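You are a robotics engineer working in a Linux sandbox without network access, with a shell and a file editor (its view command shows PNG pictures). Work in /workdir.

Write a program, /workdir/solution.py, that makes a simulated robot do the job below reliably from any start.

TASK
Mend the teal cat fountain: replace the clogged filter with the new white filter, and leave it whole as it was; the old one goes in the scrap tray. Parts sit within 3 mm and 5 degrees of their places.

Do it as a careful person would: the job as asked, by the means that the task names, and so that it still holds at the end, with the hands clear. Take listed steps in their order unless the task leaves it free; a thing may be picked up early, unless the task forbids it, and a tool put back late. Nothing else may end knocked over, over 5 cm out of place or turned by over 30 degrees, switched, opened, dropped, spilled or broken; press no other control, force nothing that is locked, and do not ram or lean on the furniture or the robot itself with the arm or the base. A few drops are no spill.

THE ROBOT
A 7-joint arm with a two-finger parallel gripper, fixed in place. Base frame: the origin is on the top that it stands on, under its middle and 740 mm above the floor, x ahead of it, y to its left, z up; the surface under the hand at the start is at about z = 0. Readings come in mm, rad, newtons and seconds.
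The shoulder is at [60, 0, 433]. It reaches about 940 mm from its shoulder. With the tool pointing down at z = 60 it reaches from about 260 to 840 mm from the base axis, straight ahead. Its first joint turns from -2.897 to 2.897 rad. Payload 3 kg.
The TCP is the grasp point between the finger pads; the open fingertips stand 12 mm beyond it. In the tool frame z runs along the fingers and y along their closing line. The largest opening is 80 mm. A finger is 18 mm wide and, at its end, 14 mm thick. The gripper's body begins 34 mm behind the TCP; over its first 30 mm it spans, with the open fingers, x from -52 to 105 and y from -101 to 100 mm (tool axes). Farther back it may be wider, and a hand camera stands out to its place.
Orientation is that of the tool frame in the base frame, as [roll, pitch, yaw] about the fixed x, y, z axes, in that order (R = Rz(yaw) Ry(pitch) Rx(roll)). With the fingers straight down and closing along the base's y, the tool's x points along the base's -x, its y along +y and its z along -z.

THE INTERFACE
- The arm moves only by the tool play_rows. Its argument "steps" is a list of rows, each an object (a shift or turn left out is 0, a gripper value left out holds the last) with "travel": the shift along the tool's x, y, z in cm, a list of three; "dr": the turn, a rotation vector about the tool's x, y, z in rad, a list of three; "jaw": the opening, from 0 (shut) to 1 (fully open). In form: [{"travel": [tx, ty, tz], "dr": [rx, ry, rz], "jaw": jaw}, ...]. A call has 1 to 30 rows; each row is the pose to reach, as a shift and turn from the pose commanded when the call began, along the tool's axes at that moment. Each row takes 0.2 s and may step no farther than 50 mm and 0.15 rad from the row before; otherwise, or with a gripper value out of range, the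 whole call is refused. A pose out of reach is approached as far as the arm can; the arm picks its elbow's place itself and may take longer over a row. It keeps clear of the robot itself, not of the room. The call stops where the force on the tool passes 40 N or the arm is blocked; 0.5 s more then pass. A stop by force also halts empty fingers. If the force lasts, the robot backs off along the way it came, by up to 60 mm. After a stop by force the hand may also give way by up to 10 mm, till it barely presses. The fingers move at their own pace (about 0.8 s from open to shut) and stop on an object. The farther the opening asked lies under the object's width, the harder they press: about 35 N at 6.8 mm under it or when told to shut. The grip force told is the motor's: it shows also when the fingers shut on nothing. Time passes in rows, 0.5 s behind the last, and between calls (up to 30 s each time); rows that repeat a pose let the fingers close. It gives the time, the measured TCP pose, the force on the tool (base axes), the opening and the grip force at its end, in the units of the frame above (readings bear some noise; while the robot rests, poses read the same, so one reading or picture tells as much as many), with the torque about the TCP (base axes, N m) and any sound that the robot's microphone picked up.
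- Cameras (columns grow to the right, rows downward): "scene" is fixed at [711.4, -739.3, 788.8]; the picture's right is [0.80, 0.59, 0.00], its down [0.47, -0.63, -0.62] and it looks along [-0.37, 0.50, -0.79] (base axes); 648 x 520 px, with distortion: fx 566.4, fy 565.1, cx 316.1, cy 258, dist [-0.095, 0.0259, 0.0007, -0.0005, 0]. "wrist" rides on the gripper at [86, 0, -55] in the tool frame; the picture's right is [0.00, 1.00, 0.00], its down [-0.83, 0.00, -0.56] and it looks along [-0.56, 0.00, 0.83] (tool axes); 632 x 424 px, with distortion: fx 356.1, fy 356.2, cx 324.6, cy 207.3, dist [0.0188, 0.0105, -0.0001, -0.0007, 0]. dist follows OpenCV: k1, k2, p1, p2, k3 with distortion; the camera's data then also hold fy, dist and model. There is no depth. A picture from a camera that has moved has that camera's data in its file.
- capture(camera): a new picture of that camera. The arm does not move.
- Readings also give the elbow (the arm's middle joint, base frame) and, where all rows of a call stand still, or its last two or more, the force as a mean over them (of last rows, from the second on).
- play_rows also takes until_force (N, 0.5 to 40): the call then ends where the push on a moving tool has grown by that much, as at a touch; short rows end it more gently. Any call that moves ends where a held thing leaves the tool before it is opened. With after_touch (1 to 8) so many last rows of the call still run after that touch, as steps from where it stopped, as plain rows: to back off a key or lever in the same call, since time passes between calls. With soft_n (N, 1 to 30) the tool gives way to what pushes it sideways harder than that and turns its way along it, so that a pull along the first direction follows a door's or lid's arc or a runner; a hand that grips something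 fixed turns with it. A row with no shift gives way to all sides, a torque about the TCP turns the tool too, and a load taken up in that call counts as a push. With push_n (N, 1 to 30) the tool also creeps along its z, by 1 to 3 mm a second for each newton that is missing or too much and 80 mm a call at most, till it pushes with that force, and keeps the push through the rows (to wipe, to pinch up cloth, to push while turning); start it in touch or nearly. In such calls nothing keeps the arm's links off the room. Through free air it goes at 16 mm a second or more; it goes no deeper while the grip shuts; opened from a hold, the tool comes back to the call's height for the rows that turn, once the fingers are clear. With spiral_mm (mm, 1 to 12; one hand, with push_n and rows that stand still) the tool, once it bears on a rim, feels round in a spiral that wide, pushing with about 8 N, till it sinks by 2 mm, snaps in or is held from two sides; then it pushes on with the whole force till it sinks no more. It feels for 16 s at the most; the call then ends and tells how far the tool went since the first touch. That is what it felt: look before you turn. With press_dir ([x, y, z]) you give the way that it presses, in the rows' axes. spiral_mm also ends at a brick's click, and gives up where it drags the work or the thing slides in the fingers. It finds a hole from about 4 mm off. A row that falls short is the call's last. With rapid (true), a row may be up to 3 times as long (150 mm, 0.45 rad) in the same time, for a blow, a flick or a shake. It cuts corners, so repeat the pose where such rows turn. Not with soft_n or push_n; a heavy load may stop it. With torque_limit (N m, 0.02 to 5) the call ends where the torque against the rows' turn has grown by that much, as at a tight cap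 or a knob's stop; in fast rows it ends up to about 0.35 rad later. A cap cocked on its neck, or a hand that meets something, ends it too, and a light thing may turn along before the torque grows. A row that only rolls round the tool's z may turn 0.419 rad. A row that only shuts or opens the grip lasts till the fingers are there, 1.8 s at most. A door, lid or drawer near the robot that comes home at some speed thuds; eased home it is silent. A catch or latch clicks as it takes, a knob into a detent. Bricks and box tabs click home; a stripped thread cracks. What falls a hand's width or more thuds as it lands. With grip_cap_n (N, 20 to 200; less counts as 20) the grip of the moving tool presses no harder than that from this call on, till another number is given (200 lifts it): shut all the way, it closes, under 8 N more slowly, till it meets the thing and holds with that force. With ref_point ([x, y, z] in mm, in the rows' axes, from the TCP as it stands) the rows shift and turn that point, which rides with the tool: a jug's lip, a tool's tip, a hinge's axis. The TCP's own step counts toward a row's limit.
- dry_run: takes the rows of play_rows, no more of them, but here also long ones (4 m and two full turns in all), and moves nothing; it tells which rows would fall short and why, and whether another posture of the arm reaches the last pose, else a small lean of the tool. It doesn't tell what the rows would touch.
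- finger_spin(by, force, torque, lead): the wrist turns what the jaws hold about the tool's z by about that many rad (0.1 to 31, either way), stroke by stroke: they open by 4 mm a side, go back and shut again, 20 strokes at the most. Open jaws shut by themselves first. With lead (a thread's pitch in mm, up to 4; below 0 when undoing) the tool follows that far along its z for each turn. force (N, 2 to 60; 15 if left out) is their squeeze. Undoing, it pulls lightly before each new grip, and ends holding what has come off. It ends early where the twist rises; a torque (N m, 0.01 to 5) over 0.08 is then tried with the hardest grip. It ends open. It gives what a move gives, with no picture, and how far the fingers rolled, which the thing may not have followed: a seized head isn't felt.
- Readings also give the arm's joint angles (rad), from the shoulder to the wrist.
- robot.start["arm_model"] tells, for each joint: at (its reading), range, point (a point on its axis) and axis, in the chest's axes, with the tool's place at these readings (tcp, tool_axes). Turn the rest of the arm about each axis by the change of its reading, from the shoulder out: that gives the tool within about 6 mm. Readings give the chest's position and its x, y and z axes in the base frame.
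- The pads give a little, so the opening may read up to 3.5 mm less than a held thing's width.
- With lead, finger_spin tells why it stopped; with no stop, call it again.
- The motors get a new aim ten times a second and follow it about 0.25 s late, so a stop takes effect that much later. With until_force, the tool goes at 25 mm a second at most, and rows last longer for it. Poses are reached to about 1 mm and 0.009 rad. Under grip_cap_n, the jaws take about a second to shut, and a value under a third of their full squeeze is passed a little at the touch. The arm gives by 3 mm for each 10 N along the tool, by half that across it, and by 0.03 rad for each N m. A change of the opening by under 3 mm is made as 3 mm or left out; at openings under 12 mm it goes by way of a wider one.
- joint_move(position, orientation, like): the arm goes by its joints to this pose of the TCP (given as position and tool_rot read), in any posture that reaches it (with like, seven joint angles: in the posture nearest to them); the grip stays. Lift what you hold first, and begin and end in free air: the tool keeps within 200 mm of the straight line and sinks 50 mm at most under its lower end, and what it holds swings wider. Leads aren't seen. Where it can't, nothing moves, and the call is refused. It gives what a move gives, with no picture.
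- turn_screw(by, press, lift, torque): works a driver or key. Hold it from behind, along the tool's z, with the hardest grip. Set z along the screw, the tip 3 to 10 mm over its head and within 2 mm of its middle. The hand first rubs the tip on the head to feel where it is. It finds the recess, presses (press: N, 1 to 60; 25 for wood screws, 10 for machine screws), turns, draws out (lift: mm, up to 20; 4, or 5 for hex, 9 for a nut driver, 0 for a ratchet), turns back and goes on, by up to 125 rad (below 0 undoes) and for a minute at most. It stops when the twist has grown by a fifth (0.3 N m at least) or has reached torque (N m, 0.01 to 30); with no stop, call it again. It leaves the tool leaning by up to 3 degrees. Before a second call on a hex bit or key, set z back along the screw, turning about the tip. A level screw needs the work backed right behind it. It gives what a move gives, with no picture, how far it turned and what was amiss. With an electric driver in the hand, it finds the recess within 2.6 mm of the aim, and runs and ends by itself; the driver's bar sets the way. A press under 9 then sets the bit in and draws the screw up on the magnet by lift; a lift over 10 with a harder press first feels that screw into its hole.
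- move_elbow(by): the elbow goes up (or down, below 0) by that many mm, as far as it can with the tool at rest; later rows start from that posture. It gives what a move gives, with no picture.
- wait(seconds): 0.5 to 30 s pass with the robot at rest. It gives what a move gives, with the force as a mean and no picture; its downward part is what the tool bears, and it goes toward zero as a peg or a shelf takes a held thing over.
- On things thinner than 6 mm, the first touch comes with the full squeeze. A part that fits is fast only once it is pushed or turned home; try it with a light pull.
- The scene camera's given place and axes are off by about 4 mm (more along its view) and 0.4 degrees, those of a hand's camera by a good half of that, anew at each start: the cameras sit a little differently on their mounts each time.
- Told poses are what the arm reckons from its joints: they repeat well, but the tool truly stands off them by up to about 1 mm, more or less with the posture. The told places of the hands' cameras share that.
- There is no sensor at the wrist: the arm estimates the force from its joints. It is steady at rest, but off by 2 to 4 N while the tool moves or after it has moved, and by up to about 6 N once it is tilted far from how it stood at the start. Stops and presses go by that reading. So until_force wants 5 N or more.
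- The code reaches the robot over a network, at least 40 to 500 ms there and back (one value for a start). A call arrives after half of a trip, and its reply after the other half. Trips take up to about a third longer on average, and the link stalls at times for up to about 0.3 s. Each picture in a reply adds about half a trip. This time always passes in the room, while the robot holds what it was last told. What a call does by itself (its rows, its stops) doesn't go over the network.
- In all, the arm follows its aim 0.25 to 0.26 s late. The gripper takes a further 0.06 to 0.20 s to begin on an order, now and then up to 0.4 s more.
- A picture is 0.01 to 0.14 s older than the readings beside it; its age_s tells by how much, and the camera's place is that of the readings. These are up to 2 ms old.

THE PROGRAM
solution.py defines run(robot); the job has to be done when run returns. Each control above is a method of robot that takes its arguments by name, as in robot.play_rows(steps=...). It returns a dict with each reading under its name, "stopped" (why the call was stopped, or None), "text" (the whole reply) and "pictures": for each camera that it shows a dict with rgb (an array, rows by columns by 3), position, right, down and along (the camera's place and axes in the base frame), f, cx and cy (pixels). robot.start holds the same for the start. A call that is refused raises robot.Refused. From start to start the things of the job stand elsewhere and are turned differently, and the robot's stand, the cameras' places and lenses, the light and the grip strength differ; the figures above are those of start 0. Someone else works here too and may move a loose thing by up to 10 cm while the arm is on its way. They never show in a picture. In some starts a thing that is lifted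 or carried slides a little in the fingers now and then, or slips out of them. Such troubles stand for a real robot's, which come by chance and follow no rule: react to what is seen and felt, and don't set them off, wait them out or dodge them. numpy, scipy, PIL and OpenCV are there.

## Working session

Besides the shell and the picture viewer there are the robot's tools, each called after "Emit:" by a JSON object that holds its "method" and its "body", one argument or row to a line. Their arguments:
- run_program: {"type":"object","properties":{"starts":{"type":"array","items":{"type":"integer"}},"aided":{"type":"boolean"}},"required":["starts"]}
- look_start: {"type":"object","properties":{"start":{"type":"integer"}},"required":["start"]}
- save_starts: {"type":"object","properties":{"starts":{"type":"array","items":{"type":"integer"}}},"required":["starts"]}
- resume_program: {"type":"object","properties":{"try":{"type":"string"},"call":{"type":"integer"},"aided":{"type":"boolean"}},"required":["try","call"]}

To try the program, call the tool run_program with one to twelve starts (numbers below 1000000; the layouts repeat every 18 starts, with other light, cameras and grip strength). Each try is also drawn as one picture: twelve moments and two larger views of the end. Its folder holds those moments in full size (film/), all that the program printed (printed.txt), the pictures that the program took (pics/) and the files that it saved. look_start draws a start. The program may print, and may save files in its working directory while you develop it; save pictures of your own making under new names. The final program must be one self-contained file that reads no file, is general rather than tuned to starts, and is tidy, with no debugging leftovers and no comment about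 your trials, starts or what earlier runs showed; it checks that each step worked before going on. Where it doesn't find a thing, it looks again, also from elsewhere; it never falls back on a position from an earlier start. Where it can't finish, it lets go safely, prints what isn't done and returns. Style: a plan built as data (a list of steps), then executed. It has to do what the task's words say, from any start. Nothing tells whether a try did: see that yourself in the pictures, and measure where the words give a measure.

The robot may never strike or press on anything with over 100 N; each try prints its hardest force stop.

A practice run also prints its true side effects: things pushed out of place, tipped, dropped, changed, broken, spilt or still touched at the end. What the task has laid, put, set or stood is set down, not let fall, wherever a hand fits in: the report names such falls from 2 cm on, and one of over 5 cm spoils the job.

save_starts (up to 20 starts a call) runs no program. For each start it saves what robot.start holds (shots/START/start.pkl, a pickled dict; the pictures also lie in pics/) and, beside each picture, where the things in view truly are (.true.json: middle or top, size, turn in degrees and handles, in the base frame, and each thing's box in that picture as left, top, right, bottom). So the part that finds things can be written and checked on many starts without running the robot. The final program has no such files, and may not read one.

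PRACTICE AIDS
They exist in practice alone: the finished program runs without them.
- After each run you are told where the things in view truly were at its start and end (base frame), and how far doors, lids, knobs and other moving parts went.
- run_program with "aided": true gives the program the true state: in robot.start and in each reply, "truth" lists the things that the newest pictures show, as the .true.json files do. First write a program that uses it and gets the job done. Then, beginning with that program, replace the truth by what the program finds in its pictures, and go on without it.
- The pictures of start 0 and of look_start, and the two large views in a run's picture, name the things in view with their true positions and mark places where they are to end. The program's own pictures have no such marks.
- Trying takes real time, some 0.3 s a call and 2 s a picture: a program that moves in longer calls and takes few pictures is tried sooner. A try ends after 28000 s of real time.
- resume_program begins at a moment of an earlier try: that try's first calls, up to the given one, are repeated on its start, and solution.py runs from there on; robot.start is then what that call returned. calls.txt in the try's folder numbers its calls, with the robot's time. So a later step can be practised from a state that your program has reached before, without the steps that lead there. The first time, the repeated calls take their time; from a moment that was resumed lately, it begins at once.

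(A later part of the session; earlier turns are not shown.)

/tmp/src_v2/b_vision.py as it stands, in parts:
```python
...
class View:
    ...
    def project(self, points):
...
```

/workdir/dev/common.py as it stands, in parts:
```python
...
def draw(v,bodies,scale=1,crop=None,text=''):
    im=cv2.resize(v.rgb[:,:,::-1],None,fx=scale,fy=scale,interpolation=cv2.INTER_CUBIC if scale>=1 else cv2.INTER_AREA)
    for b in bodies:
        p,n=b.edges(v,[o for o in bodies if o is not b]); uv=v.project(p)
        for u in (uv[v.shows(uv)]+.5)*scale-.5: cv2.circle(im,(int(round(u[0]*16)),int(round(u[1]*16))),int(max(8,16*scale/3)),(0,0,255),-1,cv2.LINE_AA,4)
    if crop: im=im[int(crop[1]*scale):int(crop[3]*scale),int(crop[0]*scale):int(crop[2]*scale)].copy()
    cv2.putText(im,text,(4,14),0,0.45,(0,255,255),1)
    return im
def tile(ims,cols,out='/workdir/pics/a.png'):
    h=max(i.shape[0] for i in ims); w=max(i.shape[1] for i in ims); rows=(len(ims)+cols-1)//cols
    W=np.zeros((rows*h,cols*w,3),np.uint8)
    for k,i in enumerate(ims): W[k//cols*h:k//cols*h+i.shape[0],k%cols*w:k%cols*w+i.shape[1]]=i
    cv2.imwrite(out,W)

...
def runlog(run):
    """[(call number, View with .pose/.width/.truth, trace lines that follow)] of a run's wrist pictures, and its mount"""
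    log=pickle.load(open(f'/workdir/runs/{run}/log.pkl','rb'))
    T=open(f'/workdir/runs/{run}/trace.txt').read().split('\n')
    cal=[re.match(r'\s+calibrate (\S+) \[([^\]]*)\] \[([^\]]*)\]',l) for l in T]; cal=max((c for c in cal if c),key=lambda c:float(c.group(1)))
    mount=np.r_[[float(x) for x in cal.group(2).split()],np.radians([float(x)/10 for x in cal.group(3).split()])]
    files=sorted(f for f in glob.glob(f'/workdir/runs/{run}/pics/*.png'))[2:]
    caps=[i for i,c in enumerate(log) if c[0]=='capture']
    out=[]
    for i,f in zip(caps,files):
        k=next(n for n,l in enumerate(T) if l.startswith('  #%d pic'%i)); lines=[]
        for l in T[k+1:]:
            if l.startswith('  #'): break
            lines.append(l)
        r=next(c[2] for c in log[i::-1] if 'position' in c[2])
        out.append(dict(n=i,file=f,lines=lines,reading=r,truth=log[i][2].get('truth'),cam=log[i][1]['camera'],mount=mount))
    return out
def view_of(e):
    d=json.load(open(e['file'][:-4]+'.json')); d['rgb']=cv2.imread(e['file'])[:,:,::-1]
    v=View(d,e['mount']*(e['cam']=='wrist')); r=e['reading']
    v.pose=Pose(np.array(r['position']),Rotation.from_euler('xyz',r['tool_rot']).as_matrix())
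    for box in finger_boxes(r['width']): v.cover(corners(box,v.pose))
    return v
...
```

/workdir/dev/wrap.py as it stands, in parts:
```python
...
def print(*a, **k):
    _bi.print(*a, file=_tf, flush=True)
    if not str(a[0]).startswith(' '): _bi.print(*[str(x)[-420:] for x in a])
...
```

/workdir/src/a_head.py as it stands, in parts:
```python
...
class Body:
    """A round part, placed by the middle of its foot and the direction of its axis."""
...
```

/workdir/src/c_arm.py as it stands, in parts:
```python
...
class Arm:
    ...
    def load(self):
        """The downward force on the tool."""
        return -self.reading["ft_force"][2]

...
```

Emit:
{"method": "run_program", "body": {
  "starts": [19,20,21,22,23,24,25,26,27,28,29,32],
  "aided": true
}}

```text
start 19: the program ran to its end; ended at 433 s after 200 calls; force stops 0; side effects: none; picture: runs/023_start19/film.png
truly, at the start (base frame, mm): cat fountain basin middle [319.0, 564.0, 32.0], turned 38.0 degrees; white filter middle [563.0, 569.0, 16.0], turned 119.0 degrees; drinking dish middle [319.0, 564.0, 85.0], turned 38.0 degrees; pump cover middle [319.0, 564.0, 27.0], turned 38.0 degrees; fountain spout middle [319.0, 564.0, 109.0], turned 38.0 degrees; scrap top [434.0, 712.0, 4.0], turned 40.0 degrees; leaflet middle [76.0, 626.0, 133.0], turned 45.0 degrees
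truly, at the end (base frame, mm): cat fountain basin middle [318.0, 564.0, 32.0], turned 38.0 degrees; drinking dish middle [384.0, 348.0, 10.0], turned 38.0 degrees; pump cover middle [318.0, 564.0, 27.0], turned 38.0 degrees; riser pipe middle [529.0, 492.0, 31.0], turned 39.0 degrees; clogged filter middle [424.0, 698.0, 20.0], turned -157.0 degrees; scrap top [434.0, 712.0, 4.0], turned 40.0 degrees; scrap tray middle [434.0, 712.0, 11.0], turned 40.0 degrees
DROP spout [270.6 461.5 134.5] fountain [318.4 564.6   0. ]
While trying to take off the spout: the spout slipped out of the fingers.
DROP pump cover [192.8 477.6  87. ] fountain [317.9 564.5   0. ]
While trying to fit the pump cover: the pump cover slipped out of the fingers.
While trying to fit the riser pipe: the riser pipe did not go home.
While trying to fit the riser pipe: the riser pipe did not go home.
While trying to fit the riser pipe: the riser pipe did not go home.
While trying to fit the riser pipe: the riser pipe did not go home.
While trying to fit the riser pipe: the riser pipe did not go home.
Not done: fit the riser pipe; fit the dish; fit the spout; take the hand clear.

start 20: the program ran to its end; ended at 87 s after 34 calls; force stops 0; side effects: none; picture: runs/023_start20/film.png
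truly, at the start (base frame, mm): cat fountain basin middle [274.0, 327.0, 32.0], turned 65.0 degrees; white filter middle [426.0, 481.0, 16.0], turned -31.0 degrees; drinking dish middle [275.0, 327.0, 85.0], turned 65.0 degrees; pump cover middle [274.0, 327.0, 27.0], turned 65.0 degrees; fountain spout middle [274.0, 327.0, 109.0], turned 65.0 degrees; scrap top [331.0, 603.0, 4.0], turned 111.0 degrees; leaflet middle [130.0, 705.0, 133.0], turned 50.0 degrees; scrap tray middle [331.0, 603.0, 11.0], turned 111.0 degrees
truly, at the end (base frame, mm): cat fountain basin middle [274.0, 327.0, 32.0], turned 65.0 degrees; white filter middle [426.0, 481.0, 16.0], turned -31.0 degrees; drinking dish middle [275.0, 327.0, 85.0], turned 65.0 degrees; pump cover middle [274.0, 327.0, 27.0], turned 65.0 degrees; riser pipe middle [274.0, 327.0, 78.0], turned 65.0 degrees; fountain spout middle [242.0, 337.0, 89.0], turned 80.0 degrees; scrap top [331.0, 603.0, 4.0], turned 111.0 degrees; scrap tray middle [331.0, 603.0, 11.0], turned 111.0 degrees; leaflet middle [130.0, 705.0, 133.0], turned 50.0 degrees
DROP spout [267.6 332.2 134.4] fountain [274.7 327.8   0. ]
While trying to take off the spout: the spout slipped out of the fingers.
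While trying to take off the spout: there is no room for the spout.
While trying to take off the spout: there is no room for the spout.
While trying to take off the spout: there is no room for the spout.
While trying to take off the spout: there is no room for the spout.
Not done: take off the spout; take off the dish; take off the riser pipe; take off the pump cover; put the clogged filter in the scrap tray; fit the white filter; fit the pump cover; fit the riser pipe; fit the dish; fit the spout; take the hand clear.

start 21: the program ran to its end; ended at 125 s after 52 calls; force stops 0; side effects: none; picture: runs/023_start21/film.png
truly, at the start (base frame, mm): cat fountain basin middle [143.0, 520.0, 32.0], turned -81.0 degrees; white filter middle [163.0, 297.0, 16.0], turned 177.0 degrees; drinking dish middle [143.0, 520.0, 85.0], turned -81.0 degrees; pump cover middle [143.0, 520.0, 27.0], turned -81.0 degrees; fountain spout middle [143.0, 520.0, 109.0], turned -81.0 degrees; scrap top [361.0, 256.0, 4.0], turned -60.0 degrees; scrap tray middle [361.0, 256.0, 11.0], turned -60.0 degrees; leaflet middle [490.0, 572.0, 133.0], turned -101.0 degrees
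truly, at the end (base frame, mm): cat fountain basin middle [143.0, 520.0, 32.0], turned -81.0 degrees; white filter middle [163.0, 297.0, 16.0], turned 177.0 degrees; drinking dish middle [503.0, 107.0, 10.0], turned -81.0 degrees; pump cover middle [143.0, 520.0, 27.0], turned -81.0 degrees; riser pipe middle [143.0, 520.0, 79.0], turned -80.0 degrees; fountain spout middle [-48.0, 396.0, 12.0], turned -81.0 degrees; scrap top [361.0, 256.0, 4.0], turned -60.0 degrees; leaflet middle [490.0, 572.0, 133.0], turned -101.0 degrees; scrap tray middle [361.0, 256.0, 11.0], turned -60.0 degrees
DROP riser pipe [143.1 519.6  95.3] fountain [143.3 520.3   0. ]
While trying to take off the riser pipe: the riser pipe slipped out of the fingers.
While trying to take off the riser pipe: the hand cannot get at the riser pipe.
While trying to take off the riser pipe: the hand cannot get at the riser pipe.
While trying to take off the riser pipe: the hand cannot get at the riser pipe.
While trying to take off the riser pipe: the hand cannot get at the riser pipe.
Not done: take off the riser pipe; take off the pump cover; put the clogged filter in the scrap tray; fit the white filter; fit the pump cover; fit the riser pipe; fit the dish; fit the spout; take the hand clear.

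start 22: the program ran to its end; ended at 411 s after 207 calls; force stops 0; side effects: none; picture: runs/023_start22/film.png
truly, at the start (base frame, mm): cat fountain basin middle [237.0, 351.0, 32.0], turned 45.0 degrees; white filter middle [355.0, 477.0, 16.0], turned 14.0 degrees; drinking dish middle [237.0, 351.0, 85.0], turned 45.0 degrees; pump cover middle [237.0, 351.0, 27.0], turned 45.0 degrees; fountain spout middle [237.0, 351.0, 109.0], turned 45.0 degrees; scrap top [483.0, 594.0, 4.0], turned 26.0 degrees; leaflet middle [61.0, 505.0, 133.0], turned 48.0 degrees
truly, at the end (base frame, mm): cat fountain basin middle [237.0, 351.0, 32.0], turned 45.0 degrees; drinking dish middle [236.0, 351.0, 85.0], turned 35.0 degrees; pump cover middle [237.0, 351.0, 27.0], turned 43.0 degrees; fountain spout middle [237.0, 351.0, 109.0], turned 30.0 degrees; clogged filter middle [484.0, 594.0, 20.0], turned 56.0 degrees; scrap top [483.0, 594.0, 4.0], turned 26.0 degrees; leaflet middle [61.0, 505.0, 133.0], turned 48.0 degrees; scrap tray middle [483.0, 594.0, 11.0], turned 26.0 degrees
While trying to take off the dish: the dish slipped out of the fingers.
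DROP pump cover [237.6 351.2  74.8] fountain [237.4 351.4   0. ]
While trying to take off the pump cover: the pump cover slipped out of the fingers.
DROP clogged filter [481.2 592.8  77.3] fountain [237.3 351.4   0. ]
While trying to put the clogged filter in the scrap tray: the clogged filter slipped out of the fingers.
While trying to fit the dish: the dish slipped out of the fingers.
While trying to fit the dish: the dish slipped out of the fingers.
The fountain is whole with the white filter in it; the clogged one is in the scrap tray.

start 23: the program ran to its end; ended at 409 s after 176 calls; force stops 0; side effects: none; picture: runs/023_start23/film.png
truly, at the start (base frame, mm): cat fountain basin middle [423.0, 129.0, 32.0], turned -3.0 degrees; white filter middle [631.0, 78.0, 16.0], turned -102.0 degrees; drinking dish middle [423.0, 129.0, 85.0], turned -3.0 degrees; pump cover middle [423.0, 129.0, 27.0], turned -3.0 degrees; fountain spout middle [423.0, 129.0, 109.0], turned -3.0 degrees; scrap top [776.0, 119.0, 4.0], turned 26.0 degrees; leaflet middle [426.0, 373.0, 133.0], turned 2.0 degrees
truly, at the end (base frame, mm): cat fountain basin middle [423.0, 129.0, 32.0], turned -3.0 degrees; drinking dish middle [422.0, 128.0, 85.0], turned -4.0 degrees; pump cover middle [423.0, 129.0, 27.0], turned -3.0 degrees; fountain spout middle [423.0, 129.0, 109.0], turned -4.0 degrees; clogged filter middle [775.0, 119.0, 20.0], turned 56.0 degrees; scrap top [776.0, 119.0, 4.0], turned 26.0 degrees; leaflet middle [426.0, 373.0, 133.0], turned 2.0 degrees; scrap tray middle [776.0, 119.0, 11.0], turned 26.0 degrees
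DROP dish [672.9 -83.3  42.4] fountain [423.3 128.6   0. ]
While trying to take off the dish: the dish slipped out of the fingers.
DROP clogged filter [787.4 111.1  88.8] fountain [423.1 128.7   0. ]
While trying to put the clogged filter in the scrap tray: the clogged filter slipped out of the fingers.
The fountain is whole with the white filter in it; the clogged one is in the scrap tray.

start 24: the program ran to its end; ended at 442 s after 208 calls; force stops 0; side effects: none; picture: runs/023_start24/film.png
truly, at the start (base frame, mm): cat fountain basin middle [285.0, 325.0, 32.0], turned 42.0 degrees; white filter middle [545.0, 631.0, 16.0], turned -123.0 degrees; drinking dish middle [285.0, 325.0, 85.0], turned 42.0 degrees; pump cover middle [285.0, 325.0, 27.0], turned 42.0 degrees; fountain spout middle [285.0, 325.0, 109.0], turned 42.0 degrees; scrap top [408.0, 720.0, 4.0], turned 62.0 degrees; leaflet middle [80.0, 559.0, 133.0], turned 29.0 degrees
truly, at the end (base frame, mm): cat fountain basin middle [285.0, 325.0, 32.0], turned 42.0 degrees; drinking dish middle [285.0, 324.0, 85.0], turned 45.0 degrees; pump cover middle [285.0, 325.0, 27.0], turned 128.0 degrees; fountain spout middle [285.0, 325.0, 109.0], turned 42.0 degrees; clogged filter middle [408.0, 699.0, 20.0], turned 97.0 degrees; scrap top [408.0, 720.0, 4.0], turned 62.0 degrees; leaflet middle [80.0, 559.0, 133.0], turned 29.0 degrees
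DROP pump cover [409.7 291.9  95.4] fountain [285.1 325.4   0. ]
While trying to take off the pump cover: the pump cover slipped out of the fingers.
DROP spout [407.7 516.3 133.1] fountain [284.6 325.    0. ]
While trying to fit the spout: the spout slipped out of the fingers.
The fountain is whole with the white filter in it; the clogged one is in the scrap tray.

start 25: the program ran to its end; ended at 11 s after 7 calls; force stops 0; side effects: none; picture: runs/023_start25/film.png
truly, at the start (base frame, mm): cat fountain basin middle [204.0, 650.0, 32.0], turned -132.0 degrees; white filter middle [258.0, 168.0, 16.0], turned -96.0 degrees; drinking dish middle [204.0, 650.0, 85.0], turned -132.0 degrees; pump cover middle [204.0, 650.0, 27.0], turned -132.0 degrees; fountain spout middle [204.0, 650.0, 109.0], turned -132.0 degrees; scrap top [234.0, 422.0, 4.0], turned -162.0 degrees
truly, at the end (base frame, mm): cat fountain basin middle [204.0, 650.0, 32.0], turned -132.0 degrees; white filter middle [258.0, 168.0, 16.0], turned -96.0 degrees; drinking dish middle [204.0, 650.0, 85.0], turned -132.0 degrees; pump cover middle [204.0, 650.0, 27.0], turned -132.0 degrees; fountain spout middle [204.0, 650.0, 109.0], turned -132.0 degrees; scrap top [234.0, 422.0, 4.0], turned -162.0 degrees
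While trying to calibrate the hand camera: the arm did not get there (out of reach).
While trying to calibrate the hand camera: the arm did not get there (out of reach).
While trying to calibrate the hand camera: the arm did not get there (out of reach).
While trying to calibrate the hand camera: the arm did not get there (out of reach).
While trying to calibrate the hand camera: the arm did not get there (out of reach).
Not done: calibrate the hand camera; find the tray and the white filter; take off the spout; take off the dish; take off the riser pipe; take off the pump cover; put the clogged filter in the scrap tray; fit the white filter; fit the pump cover; fit the riser pipe; fit the dish; fit the spout; take the hand clear.

start 26: the program ran to its end; ended at 270 s after 94 calls; force stops 0; side effects: none; picture: runs/023_start26/film.png
truly, at the start (base frame, mm): cat fountain basin middle [435.0, 39.0, 32.0], turned 36.0 degrees; white filter middle [747.0, 24.0, 16.0], turned 153.0 degrees; drinking dish middle [435.0, 39.0, 85.0], turned 36.0 degrees; pump cover middle [435.0, 39.0, 27.0], turned 36.0 degrees; fountain spout middle [435.0, 39.0, 109.0], turned 36.0 degrees; scrap top [861.0, 110.0, 4.0], turned -4.0 degrees; leaflet middle [510.0, 307.0, 133.0], turned -3.0 degrees
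truly, at the end (base frame, mm): cat fountain basin middle [435.0, 39.0, 32.0], turned 36.0 degrees; white filter middle [747.0, 24.0, 16.0], turned 153.0 degrees; drinking dish middle [435.0, 38.0, 85.0], turned 37.0 degrees; pump cover middle [435.0, 39.0, 27.0], turned 36.0 degrees; fountain spout middle [656.0, -87.0, 12.0], turned 33.0 degrees; scrap top [861.0, 110.0, 4.0], turned -4.0 degrees; scrap tray middle [861.0, 110.0, 11.0], turned -4.0 degrees; leaflet middle [510.0, 307.0, 133.0], turned -3.0 degrees
DROP spout [436.3  38.7 133.7] fountain [435.2  38.8   0. ]
While trying to take off the spout: the spout slipped out of the fingers.
While trying to take off the spout: there is no room for the spout.
While trying to take off the spout: there is no room for the spout.
While trying to take off the spout: there is no room for the spout.
While trying to take off the spout: there is no room for the spout.
Not done: take off the spout; take off the dish; take off the riser pipe; take off the pump cover; put the clogged filter in the scrap tray; fit the white filter; fit the pump cover; fit the riser pipe; fit the dish; fit the spout; take the hand clear.

start 27: the program ran to its end; ended at 413 s after 177 calls; force stops 0; side effects: none; picture: runs/023_start27/film.png
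truly, at the start (base frame, mm): cat fountain basin middle [352.0, -1.0, 32.0], turned 31.0 degrees; white filter middle [558.0, 173.0, 16.0], turned 23.0 degrees; drinking dish middle [352.0, -1.0, 85.0], turned 31.0 degrees; pump cover middle [352.0, -1.0, 27.0], turned 31.0 degrees; fountain spout middle [352.0, -1.0, 109.0], turned 31.0 degrees; scrap top [575.0, 24.0, 4.0], turned 120.0 degrees; scrap tray middle [575.0, 24.0, 11.0], turned 120.0 degrees
truly, at the end (base frame, mm): cat fountain basin middle [352.0, -1.0, 32.0], turned 31.0 degrees; drinking dish middle [351.0, -2.0, 85.0], turned 31.0 degrees; pump cover middle [352.0, -1.0, 27.0], turned 31.0 degrees; riser pipe middle [352.0, -1.0, 78.0], turned 31.0 degrees; fountain spout middle [352.0, -1.0, 109.0], turned 31.0 degrees; clogged filter middle [573.0, 25.0, 20.0], turned 31.0 degrees; scrap top [575.0, 24.0, 4.0], turned 120.0 degrees; scrap tray middle [575.0, 24.0, 11.0], turned 120.0 degrees; leaflet middle [509.0, 335.0, 133.0], turned 1.0 degrees
DROP dish [ 672.6 -155.9   78.1] fountain [352.   -1.3   0. ]
While trying to take off the dish: the dish slipped out of the fingers.
DROP white filter [554.1 167.5  87.1] fountain [351.9  -1.    0. ]
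While trying to fit the white filter: the white filter slipped out of the fingers.
The fountain is whole with the white filter in it; the clogged one is in the scrap tray.

start 28: the program ran to its end; ended at 195 s after 74 calls; force stops 0; side effects: cf filter old was dropped, not set down; picture: runs/023_start28/film.png
truly, at the start (base frame, mm): cat fountain basin middle [266.0, 347.0, 32.0], turned -4.0 degrees; white filter middle [355.0, 635.0, 16.0], turned -43.0 degrees; drinking dish middle [266.0, 347.0, 85.0], turned -4.0 degrees; pump cover middle [266.0, 347.0, 27.0], turned -4.0 degrees; fountain spout middle [266.0, 347.0, 109.0], turned -4.0 degrees; scrap top [197.0, 765.0, 4.0], turned 26.0 degrees
truly, at the end (base frame, mm): cat fountain basin middle [266.0, 347.0, 32.0], turned -4.0 degrees; white filter middle [355.0, 635.0, 16.0], turned -43.0 degrees; drinking dish middle [481.0, 396.0, 10.0], turned 42.0 degrees; pump cover middle [49.0, 396.0, 20.0], turned 11.0 degrees; riser pipe middle [242.0, 565.0, 31.0], turned 26.0 degrees; fountain spout middle [458.0, 517.0, 12.0], turned -3.0 degrees; clogged filter middle [251.0, 403.0, 31.0], turned 5.0 degrees; scrap top [197.0, 765.0, 4.0], turned 26.0 degrees; leaflet middle [-72.0, 536.0, 133.0], turned 42.0 degrees; scrap tray middle [197.0, 765.0, 11.0], turned 26.0 degrees
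DROP clogged filter [271.9 431.6  94.4] fountain [265.3 347.3   0. ]
While trying to put the clogged filter in the scrap tray: the clogged filter slipped out of the fingers.
While trying to put the clogged filter in the scrap tray: the hand cannot get at the clogged filter.
While trying to put the clogged filter in the scrap tray: the hand cannot get at the clogged filter.
While trying to put the clogged filter in the scrap tray: the hand cannot get at the clogged filter.
While trying to put the clogged filter in the scrap tray: the hand cannot get at the clogged filter.
Not done: put the clogged filter in the scrap tray; fit the white filter; fit the pump cover; fit the riser pipe; fit the dish; fit the spout; take the hand clear.

start 29: the program ran to its end; ended at 406 s after 181 calls; force stops 0; side effects: none; picture: runs/023_start29/film.png
truly, at the start (base frame, mm): cat fountain basin middle [296.0, 450.0, 32.0], turned 75.0 degrees; white filter middle [444.0, 622.0, 16.0], turned -108.0 degrees; drinking dish middle [296.0, 450.0, 85.0], turned 75.0 degrees; pump cover middle [296.0, 450.0, 27.0], turned 75.0 degrees; fountain spout middle [296.0, 450.0, 109.0], turned 75.0 degrees; scrap top [265.0, 788.0, 4.0], turned 69.0 degrees; leaflet middle [-6.0, 596.0, 133.0], turned 49.0 degrees; scrap tray middle [265.0, 788.0, 11.0], turned 69.0 degrees
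truly, at the end (base frame, mm): cat fountain basin middle [296.0, 450.0, 32.0], turned 75.0 degrees; drinking dish middle [295.0, 449.0, 85.0], turned 75.0 degrees; pump cover middle [296.0, 450.0, 27.0], turned 75.0 degrees; fountain spout middle [296.0, 450.0, 109.0], turned 75.0 degrees; clogged filter middle [259.0, 775.0, 20.0], turned -105.0 degrees; scrap top [265.0, 788.0, 4.0], turned 69.0 degrees; leaflet middle [-6.0, 596.0, 133.0], turned 49.0 degrees; scrap tray middle [265.0, 788.0, 11.0], turned 69.0 degrees
DROP dish [551.6 516.7  23.7] fountain [295.1 449.3   0. ]
While trying to take off the dish: the dish slipped out of the fingers.
DROP riser pipe [ 96.4 396.2  96. ] fountain [295.3 449.3   0. ]
While trying to take off the riser pipe: the riser pipe slipped out of the fingers.
The fountain is whole with the white filter in it; the clogged one is in the scrap tray.

start 32: the program ran to its end; ended at 236 s after 102 calls; force stops 0; side effects: none; picture: runs/023_start32/film.png
truly, at the start (base frame, mm): cat fountain basin middle [279.0, 434.0, 32.0], turned 77.0 degrees; white filter middle [509.0, 537.0, 16.0], turned 29.0 degrees; drinking dish middle [279.0, 434.0, 85.0], turned 77.0 degrees; pump cover middle [279.0, 434.0, 27.0], turned 77.0 degrees; fountain spout middle [279.0, 434.0, 109.0], turned 77.0 degrees; scrap top [445.0, 678.0, 4.0], turned 78.0 degrees; leaflet middle [57.0, 660.0, 133.0], turned 49.0 degrees
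truly, at the end (base frame, mm): cat fountain basin middle [279.0, 434.0, 32.0], turned 77.0 degrees; white filter middle [279.0, 434.0, 23.0], turned 29.0 degrees; drinking dish middle [360.0, 227.0, 10.0], turned 88.0 degrees; pump cover middle [102.0, 399.0, 20.0], turned 48.0 degrees; riser pipe middle [576.0, 419.0, 31.0], turned 79.0 degrees; fountain spout middle [480.0, 323.0, 12.0], turned 74.0 degrees; clogged filter middle [437.0, 667.0, 20.0], turned 40.0 degrees; scrap top [445.0, 678.0, 4.0], turned 78.0 degrees; leaflet middle [57.0, 660.0, 133.0], turned 49.0 degrees
DROP pump cover [102.8 399.1  88. ] fountain [279.  434.8   0. ]
While trying to fit the pump cover: the pump cover slipped out of the fingers.
While trying to fit the pump cover: the hand cannot get at the pump cover.
While trying to fit the pump cover: the hand cannot get at the pump cover.
While trying to fit the pump cover: the hand cannot get at the pump cover.
While trying to fit the pump cover: the hand cannot get at the pump cover.
Not done: fit the pump cover; fit the riser pipe; fit the dish; fit the spout; take the hand clear.
```

```bash
cd /workdir && cat runs/023_start25/trace.txt | cut -c1-400 | head -24; echo; python dev/sumr.py 023 | cut -c1-600
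```

```text
 DROPS {'take off the pump cover': 0.28, 'fit the riser pipe': 0.65}
 STEP find the fountain
    find_leaflet [380.  567.    4.7] 0.9s
  #1 t2  n2  p [-251.9, 499.6, 350.5] rot [-3.14, 0.0, -3.14] q [ 0.2 -0.9  1.6  1.9  1.   1.3  1.5] F [ 0.  -0.1  0.1] w 80.1  
    search n1 r20 basin[] 0.0s
    search n1 r750 basin [201.  643.3   0. ] tilt 0.0 head 124 col 0.55 [0.59, 0.17, 0.13] 0.7s
 STEP calibrate the hand camera
  #2 t6  n22  p [-140.8, 574.7, 350.9] rot [-3.14, 0.0, -3.1] q [-0.1 -1.4  1.4  1.8  1.4  1.7  1.1] F [-1.4  0.6  0. ] w 80.1  {'out of reach, approached as far as the arm can': "row 7 (row 7: the arm would meet the robot's body; short by 10.0 mm and 0.0 rad)"}
While trying to calibrate the hand camera: the arm did not get there (out of reach).
  #3 t7  n22  p [-141.0, 574.6, 350.8] rot [-3.14, 0.0, -3.1] q [-0.1 -1.4  1.4  1.8  1.4  1.7  1.1] F [-1.5  0.6  0. ] w 80.1  {'out of reach, approached as far as the arm can': "row 1 (row 1: the arm would meet the robot's body; short by 5.0 mm and 0.0 rad)"}
While trying to calibrate the hand camera: the arm did not get there (out of reach).
  #4 t8  n22  p [-141.0, 574.6, 350.8] rot [-3.14, 0.0, -3.1] q [-0.1 -1.4  1.4  1.8  1.4  1.7  1.1] F [-1.5  0.5  0. ] w 80.1  {'out of reach, approached as far as the arm can': "row 1 (row 1: the arm would meet the robot's body; short by 5.0 mm and 0.0 rad)"}
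While trying to calibrate the hand camera: the arm did not get there (out of reach).
  #5 t8  n22  p [-141.0, 574.5, 350.8] rot [-3.14, 0.0, -3.1] q [-0.1 -1.4  1.4  1.8  1.4  1.7  1.1] F [-1.5  0.5  0.1] w 80.1  {'out of reach, approached as far as the arm can': "row 1 (row 1: the arm would meet the robot's body; short by 5.0 mm and 0.0 rad)"}
While trying to calibrate the hand camera: the arm did not get there (out of reach).
  #6 t9  n22  p [-141.0, 574.5, 350.8] rot [-3.14, 0.0, -3.1] q [-0.1 -1.4  1.4  1.8  1.4  1.7  1.1] F [-1.5  0.5  0. ] w 80.1  {'out of reach, approached as far as the arm can': "row 1 (row 1: the arm would meet the robot's body; short by 5.0 mm and 0.0 rad)"}
While trying to calibrate the hand camera: the arm did not get there (out of reach).
  #7 t10  n2  p [-141.0, 574.5, 350.8] rot [-3.14, 0.0, -3.1] q [-0.1 -1.4  1.4  1.8  1.4  1.7  1.1] F [-1.5  0.5  0. ] w 80.1  
Not done: calibrate the hand camera; find the tray and the white filter; take off the spout; take off the dish; take off the riser pipe; take off the pump cover; put the clogged filter in the scrap tray; fit the white filter; fit the pump cover; fit the riser pipe; fit the dish; fit the spout; take the hand clear.

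start19 q0.7 |fi |sp !!61.5 134.5] fountain [318.4 564.6   0. ] thud !! the spout slipped out of the fingers. H[6.5, 0.1, 15.9]/23.1/0.66 OOR |di |pi |co |scr |fi |co !!77.6  87. ] fountain [317.9 564.5   0. ] thud !!e pump cover slipped out of the fingers. snap |pi !! the riser pipe did not go home. !! the riser pipe did not go home. !! the riser pipe did not go home. !! the riser pipe did not go home. !! the riser pipe did not go home. !!ish; fit the spout; take the hand clear.
start20 q0.7 |fi |sp !!32.2 134.4] fountain [274.7 327.8   0. ] !! the spout slipped out of the fingers. !! there is no room for the spout. !! there is no room for the spout. !! there is no room for the spout. !! there is no room for the spout. s75 !!ish; fit the spout; take the hand clear.
start21 q0.7 |fi |sp |di |pi !!19.6  95.3] fountain [143.3 520.3   0. ] !!e riser pipe slipped out of the fingers. !! the hand cannot get at the riser pipe. !! the hand cannot get at the riser pipe. !! the hand cannot get at the riser pipe. !! the hand cannot get at the riser pipe. !!ish; fit the spout; take the hand clear.
start22 q1.4 |fi |sp |di !! the dish slipped out of the fingers. |pi |co !!51.2  74.8] fountain [237.4 351.4   0. ] !!e pump cover slipped out of the fingers. |scr !!92.8  77.3] fountain [237.3 351.4   0. ] !!ogged filter slipped out of the fingers. |fi |co snap |pi snap |di thud !! the dish slipped out of the fingers. !! the dish slipped out of the fingers. |sp s9 SP17(-0.1,-1.1,-9.7) snap |cl
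start23 q0.4 |fi |sp |di !!83.3  42.4] fountain [423.3 128.6   0. ] !! the dish slipped out of the fingers. |pi |co |scr !!11.1  88.8] fountain [423.1 128.7   0. ] thud !!ogged filter slipped out of the fingers. |fi |co snap |pi snap |di |sp snap |cl
start24 q1.3 |fi |sp |di |pi |co !!91.9  95.4] fountain [285.1 325.4   0. ] !!e pump cover slipped out of the fingers. H[-3.5, -0.3, 28.6]/-5.8/0.69 |scr |fi H[5.5, 0.3, 26.5]/11.4/0.56 H[0.4, 0.1, 32.6]/-0.1/0.43 |co snap |pi snap |di |sp !!16.3 133.1] fountain [284.6 325.    0. ] thud !! the spout slipped out of the fingers. snap |cl
start25 q1.6 OOR !!he arm did not get there (out of reach). OOR !!he arm did not get there (out of reach). OOR !!he arm did not get there (out of reach). OOR !!he arm did not get there (out of reach). OOR !!he arm did not get there (out of reach). !!ish; fit the spout; take the hand clear.
start26 q1.4 |fi |sp !!38.7 133.7] fountain [435.2  38.8   0. ] !! the spout slipped out of the fingers. H[2.1, -0.1, 1.5]/-156.8/0.65 H[-3.4, 0.1, -8.0]/-157.0/0.66 H[-4.3, -0.4, -6.8]/-153.7/0.70 !! there is no room for the spout. !! there is no room for the spout. !! there is no room for the spout. !! there is no room for the spout. !!ish; fit the spout; take the hand clear.
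start27 q2.0 |fi |sp |di !!5.9   78.1] fountain [352.   -1.3   0. ] !! the dish slipped out of the fingers. |pi |co |scr |fi !!67.5  87.1] fountain [351.9  -1.    0. ] thud !!white filter slipped out of the fingers. |co snap |pi snap |di |sp snap |cl
start28 q0.7 |fi |sp |di |pi |co |scr !!31.6  94.4] fountain [265.3 347.3   0. ] !!ogged filter slipped out of the fingers. !!e hand cannot get at the clogged filter. !!e hand cannot get at the clogged filter. !!e hand cannot get at the clogged filter. !!e hand cannot get at the clogged filter. !!ish; fit the spout; take the hand clear.
start29 q0.9 |fi |sp |di !!16.7  23.7] fountain [295.1 449.3   0. ] !! the dish slipped out of the fingers. |pi !!96.2  96. ] fountain [295.3 449.3   0. ] !!e riser pipe slipped out of the fingers. |co |scr |fi |co snap |pi snap |di |sp snap |cl
start32 q0.4 |fi |sp |di |pi H[0.0, 0.1, 48.6]/-0.0/0.68 |co |scr |fi |co !!99.1  88. ] fountain [279.  434.8   0. ] !!e pump cover slipped out of the fingers. !! the hand cannot get at the pump cover. !! the hand cannot get at the pump cover. !! the hand cannot get at the pump cover. !! the hand cannot get at the pump cover. !!ish; fit the spout; take the hand clear.
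```

```bash
cd /workdir && for s in 21 32 28; do echo "== $s"; grep -A32 "^DROP" runs/023_start$s/trace.txt | sed 's/rot \[[^]]*\] q \[[^]]*\]//' | cut -c1-200 | grep -v "n[0-9]* r90 [a-z ]*\[\]" | head -28; done
```

```text
== 21
DROP riser pipe [143.1 519.6  95.3] fountain [143.3 520.3   0. ]
  #47 t109  n2  p [143.3, 520.1, 138.2]  F [-3.  -0.8 -0.3] w 25.3  
  #48 t110  n3  p [143.3, 520.1, 138.1]  F [-3.1 -0.7 -0.3] w 25.3  
  #49 t112  n2  p [143.3, 520.1, 138.1]  F [-3.1 -0.7 -0.3] w 0.0  
While trying to take off the riser pipe: the riser pipe slipped out of the fingers.
  #50 t114  n7  p [143.0, 520.5, 230.8]  F [-2.8 -0.5 -2.2] w 80.0  
  #51 pic wrist
    search n30 r276 riser pipe [164.5 542.3  17.8] tilt 100.1 head -136 col 0.88 [0.67, 0.3, 0.24] 8.4s
    search n10 r6 riser pipe [143.3 519.2  50.8] tilt 0.5 head -96 col 1.00 [0.66, 0.66, 0.66] 0.2s
While trying to take off the riser pipe: the hand cannot get at the riser pipe.
While trying to take off the riser pipe: the hand cannot get at the riser pipe.
While trying to take off the riser pipe: the hand cannot get at the riser pipe.
While trying to take off the riser pipe: the hand cannot get at the riser pipe.
  #52 t125  n2  p [143.0, 520.5, 230.7]  F [-2.9 -0.4 -2.1] w 80.0  
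Not done: take off the riser pipe; take off the pump cover; put the clogged filter in the scrap tray; fit the white filter; fit the pump cover; fit the riser pipe; fit the dish; fit the spout; take th
== 32
DROP pump cover [102.8 399.1  88. ] fountain [279.  434.8   0. ]
  #97 t208  n2  p [102.6, 399.2, 116.9]  F [ 0.1 -0.9  0.3] w 68.7  
  #98 t210  n3  p [102.6, 399.2, 116.9]  F [ 0.1 -0.8  0.4] w 68.7  
  #99 t212  n2  p [102.6, 399.2, 116.8]  F [ 0.2 -0.9  0.4] w 0.0  
While trying to fit the pump cover: the pump cover slipped out of the fingers.
  #100 t216  n17  p [102.7, 399.0, 229.7]  F [ 0.   0.5 -2.1] w 80.1  
  #101 pic wrist
    search n32 r276 pump cover [-64.8 495.2  27.6] tilt 87.0 head 45 col 1.00 [0.9, 0.88, 0.87] 16.5s
    search n10 r6 pump cover [273.8 431.   12.8] tilt 2.5 head 36 col 0.79 [0.34, 0.33, 0.32] 0.2s
While trying to fit the pump cover: the hand cannot get at the pump cover.
While trying to fit the pump cover: the hand cannot get at the pump cover.
While trying to fit the pump cover: the hand cannot get at the pump cover.
While trying to fit the pump cover: the hand cannot get at the pump cover.
  #102 t236  n2  p [102.7, 399.0, 229.7]  F [ 0.1  0.5 -2. ] w 80.1  
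Not done: fit the pump cover; fit the riser pipe; fit the dish; fit the spout; take the hand clear.
== 28
DROP clogged filter [271.9 431.6  94.4] fountain [265.3 347.3   0. ]
  #69 t157  n2  p [272.7, 430.4, 124.3]  F [ 0.3 -1.4 -0.2] w 57.4  
  #70 t159  n3  p [272.7, 430.4, 124.3]  F [ 0.5 -1.3  0.1] w 57.4  
  #71 t160  n2  p [272.7, 430.4, 124.2]  F [ 0.2 -1.3 -0.1] w 0.0  
While trying to put the clogged filter in the scrap tray: the clogged filter slipped out of the fingers.
  #72 t163  n9  p [272.2, 430.5, 230.1]  F [ 0.7 -0.7  0.9] w 80.1  
  #73 pic wrist
    search n31 r276 clogged filter [353.6 631.8   2.5] tilt 1.0 head -115 col 0.17 [0.69, 0.53, 0.52] 5.0s
    search n10 r6 clogged filter[] 0.0s
    search n31 r90 clogged filter [252.2 386.6  30.2] tilt 90.2 head 96 col 1.00 [0.53, 0.52, 0.37] 1.4s
    search n31 r90 clogged filter [249.3 383.3  45.6] tilt 87.5 head 96 col 0.99 [0.43, 0.43, 0.34] 1.6s
    search n31 r90 clogged filter [246.5 381.4  65.6] tilt 89.1 head 96 col 0.82 [0.37, 0.37, 0.3] 1.8s
    search n31 r90 clogged filter [239.6 401.1  91. ] tilt 91.2 head -81 col 0.64 [0.36, 0.3, 0.28] 1.9s
    search n262 r90 clogged filter [252.2 386.6  30.2] tilt 90.2 head 96 col 1.00 [0.53, 0.52, 0.38] 11.2s
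    search n262 r90 clogged filter [249.3 383.3  45.6] tilt 87.5 head 96 col 0.99 [0.43, 0.43, 0.39] 13.1s
    search n262 r90 clogged filter [249.2 349.9  68.3] tilt 77.5 head 97 col 0.17 [0.36, 0.35, 0.32] 14.7s
    search n262 r90 clogged filter [247.  347.9  82.6] tilt 78.0 head 97 col 0.14 [0.34, 0.33, 0.31] 15.4s
While trying to put the clogged filter in the scrap tray: the hand cannot get at the clogged filter.
While trying to put the clogged filter in the scrap tray: the hand cannot get at the clogged filter.
While trying to put the clogged filter in the scrap tray: the hand cannot get at the clogged filter.
While trying to put the clogged filter in the scrap tray: the hand cannot get at the clogged filter.
  #74 t195  n2  p [272.2, 430.4, 230.0]  F [ 0.6 -0.8  0.9] w 80.1  
Not done: put the clogged filter in the scrap tray; fit the white filter; fit the pump cover; fit the riser pipe; fit the dish; fit the spout; take the hand clear.
```

```bash
cd /workdir && cat > dev/last.py <<'E'
from common import *
ims=[]
for a in sys.argv[1:]:
    run,k=a.split(':'); fs=sorted(glob.glob(f'/workdir/runs/{run}/pics/*.png')); f=fs[int(k)]
    im=cv2.imread(f); cv2.putText(im,run+' '+os.path.basename(f),(4,14),0,0.5,(0,255,255),1); ims.append(im)
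tile(ims,min(len(ims),2 if len(ims)<5 else 3))
E
PYTHONPATH=$PYTHONPATH:dev python dev/last.py 023_start21:-1 023_start32:-1 023_start28:-1 023_start25:0
```

```text
(no output)
```

View /workdir/pics/a.png

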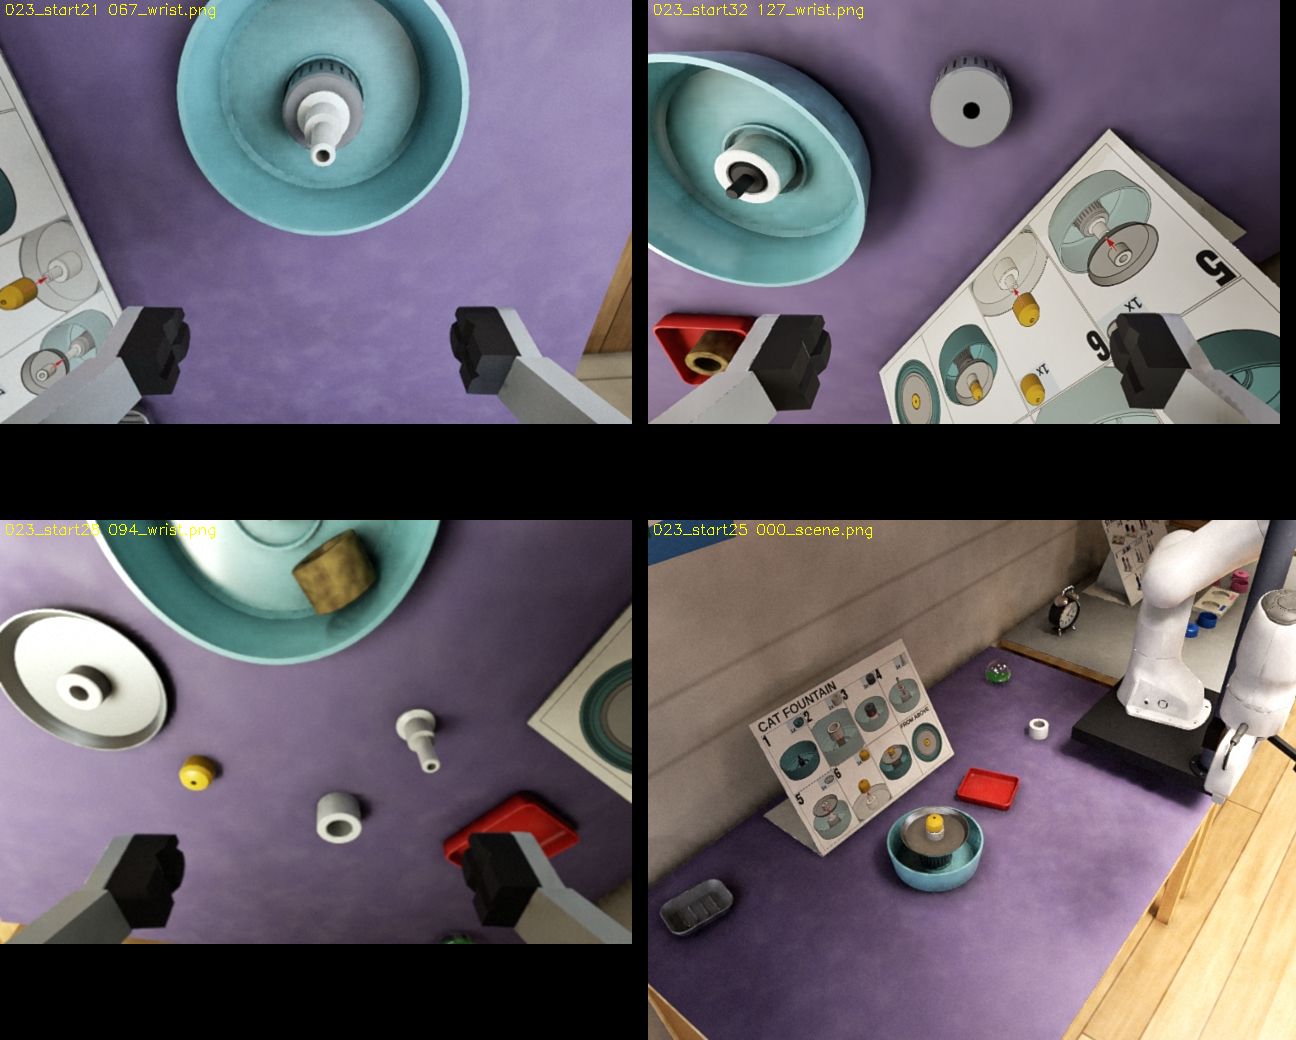

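```bash
cd /workdir && grep -B5 -A1 "left the tool" runs/023_start22/trace.txt | sed 's/rot \[[^]]*\] q \[[^]]*\]//' | cut -c1-230; cat > /tmp/f1.py <<'E'
from common import *
ims=[]
for run,b in (('023_start32',Body('pump cover',[-64.8,495.2,27.6],[np.cos(.785)*np.sin(1.518),np.sin(.785)*np.sin(1.518),np.cos(1.518)])),('023_start21',Body('riser pipe',[164.5,542.3,17.8],[np.cos(-2.374)*np.sin(1.747),np.sin(-2.374)*np.sin(1.747),np.cos(1.747)]))):
    e=runlog(run)[-1]; v=view_of(e); ims.append(draw(v,[b],1)); print(v.project(b.middle))
tile(ims,2)
E
PYTHONPATH=$PYTHONPATH:dev python /tmp/f1.py; python - <<'E'
import pickle,numpy as np
for s in range(36):
    d=pickle.load(open(f'/workdir/shots/{s}/start.pkl','rb')); print(s,np.round(d['position']),np.round(d['joint angles'],1),np.round(d['elbow'])) if abs(d['joint angles'][2])>.3 else 0
E
```

```text
  #25 t56  n2  p [237.2, 351.4, 91.0]  F [-0.2  0.7  0.8] w 36.1  
  #26 t58  n2  p [237.1, 351.5, 91.0]  F [-0.4  0.8  0.8] w 33.8  
  #27 t58  n2  p [237.1, 351.5, 91.0]  F [-0.1  0.8  0.8] w 33.5  
  #28 t60  n6  p [238.0, 351.2, 98.6]  F [-1.   0.5  0. ] w 33.5  
    free_spot (array([504.2, 372.1,   0. ]), np.float64(0.0)) 0.0s
  #29 t62  n20  p [241.6, 353.7, 149.2]  F [0.7 2.5 0.8] w 4.2 stopped in row 4: the held thing left the tool; the commanded pose is now the measured one 
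While trying to take off the dish: the dish slipped out of the fingers.
--
  #159 t326  n11 {'until_force': 6} p [504.8, 372.8, 15.9]  F [-0.7  3.2  0.4] w 56.9  
  #160 t327  n2  p [504.7, 372.8, 15.9]  F [-0.6  3.3  0.3] w 35.9  
  #161 t328  n2  p [504.7, 372.8, 15.8]  F [-0.6  3.2  0.1] w 33.3  
  #162 t329  n2  p [504.8, 372.7, 15.8]  F [-0.2  2.9  1.5] w 33.0  
  #163 t331  n6  p [504.4, 372.5, 23.7]  F [-0.7  2.7 -1.7] w 33.0  
  #164 t333  n18  p [504.4, 372.5, 149.2]  F [-2.2  2.1  0.5] w 0.0 stopped in row 6: the held thing left the tool; the commanded pose is now the measured one {'heard': 'thud'}
While trying to fit the dish: the dish slipped out of the fingers.
--
  #169 t343  n11 {'until_force': 6} p [505.8, 373.3, 15.8]  F [0.3 2.2 0.5] w 56.9  
  #170 t344  n2  p [505.7, 373.3, 15.8]  F [0.3 2.2 0.4] w 35.9  
  #171 t345  n2  p [505.6, 373.3, 15.7]  F [-0.3  2.1  0.8] w 32.8  
  #172 t346  n2  p [505.7, 373.3, 15.7]  F [-0.8  2.5  0.9] w 32.5  
  #173 t348  n6  p [505.3, 373.2, 23.9]  F [ 0.   1.3 -1. ] w 32.5  
  #174 t349  n18  p [504.9, 372.7, 132.4]  F [-4.1  5.5  0.3] w 0.0 stopped in row 4: the held thing left the tool; the commanded pose is now the measured one 
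While trying to fit the dish: the dish slipped out of the fingers.
[512.61 211.07]
[324.53 101.68]
10 [  4. 558. 257.] [ 2.1  0.3 -0.5  2.2  0.2  0.7  1.5] [  0. 164. 709.]
25 [-252.  500.  350.] [ 0.2 -0.9  1.6  1.9  1.   1.3  1.5] [-208.   27.  618.]
27 [ 485. -128.  353.] [ 0.4 -0.3 -0.7  2.5 -0.2  0.8 -0.1] [ 63. -53. 755.]
31 [-55. 407. 320.] [ 1.1 -0.3  0.8  2.6  0.3  0.8  1.6] [ -8.  -0. 752.]
```

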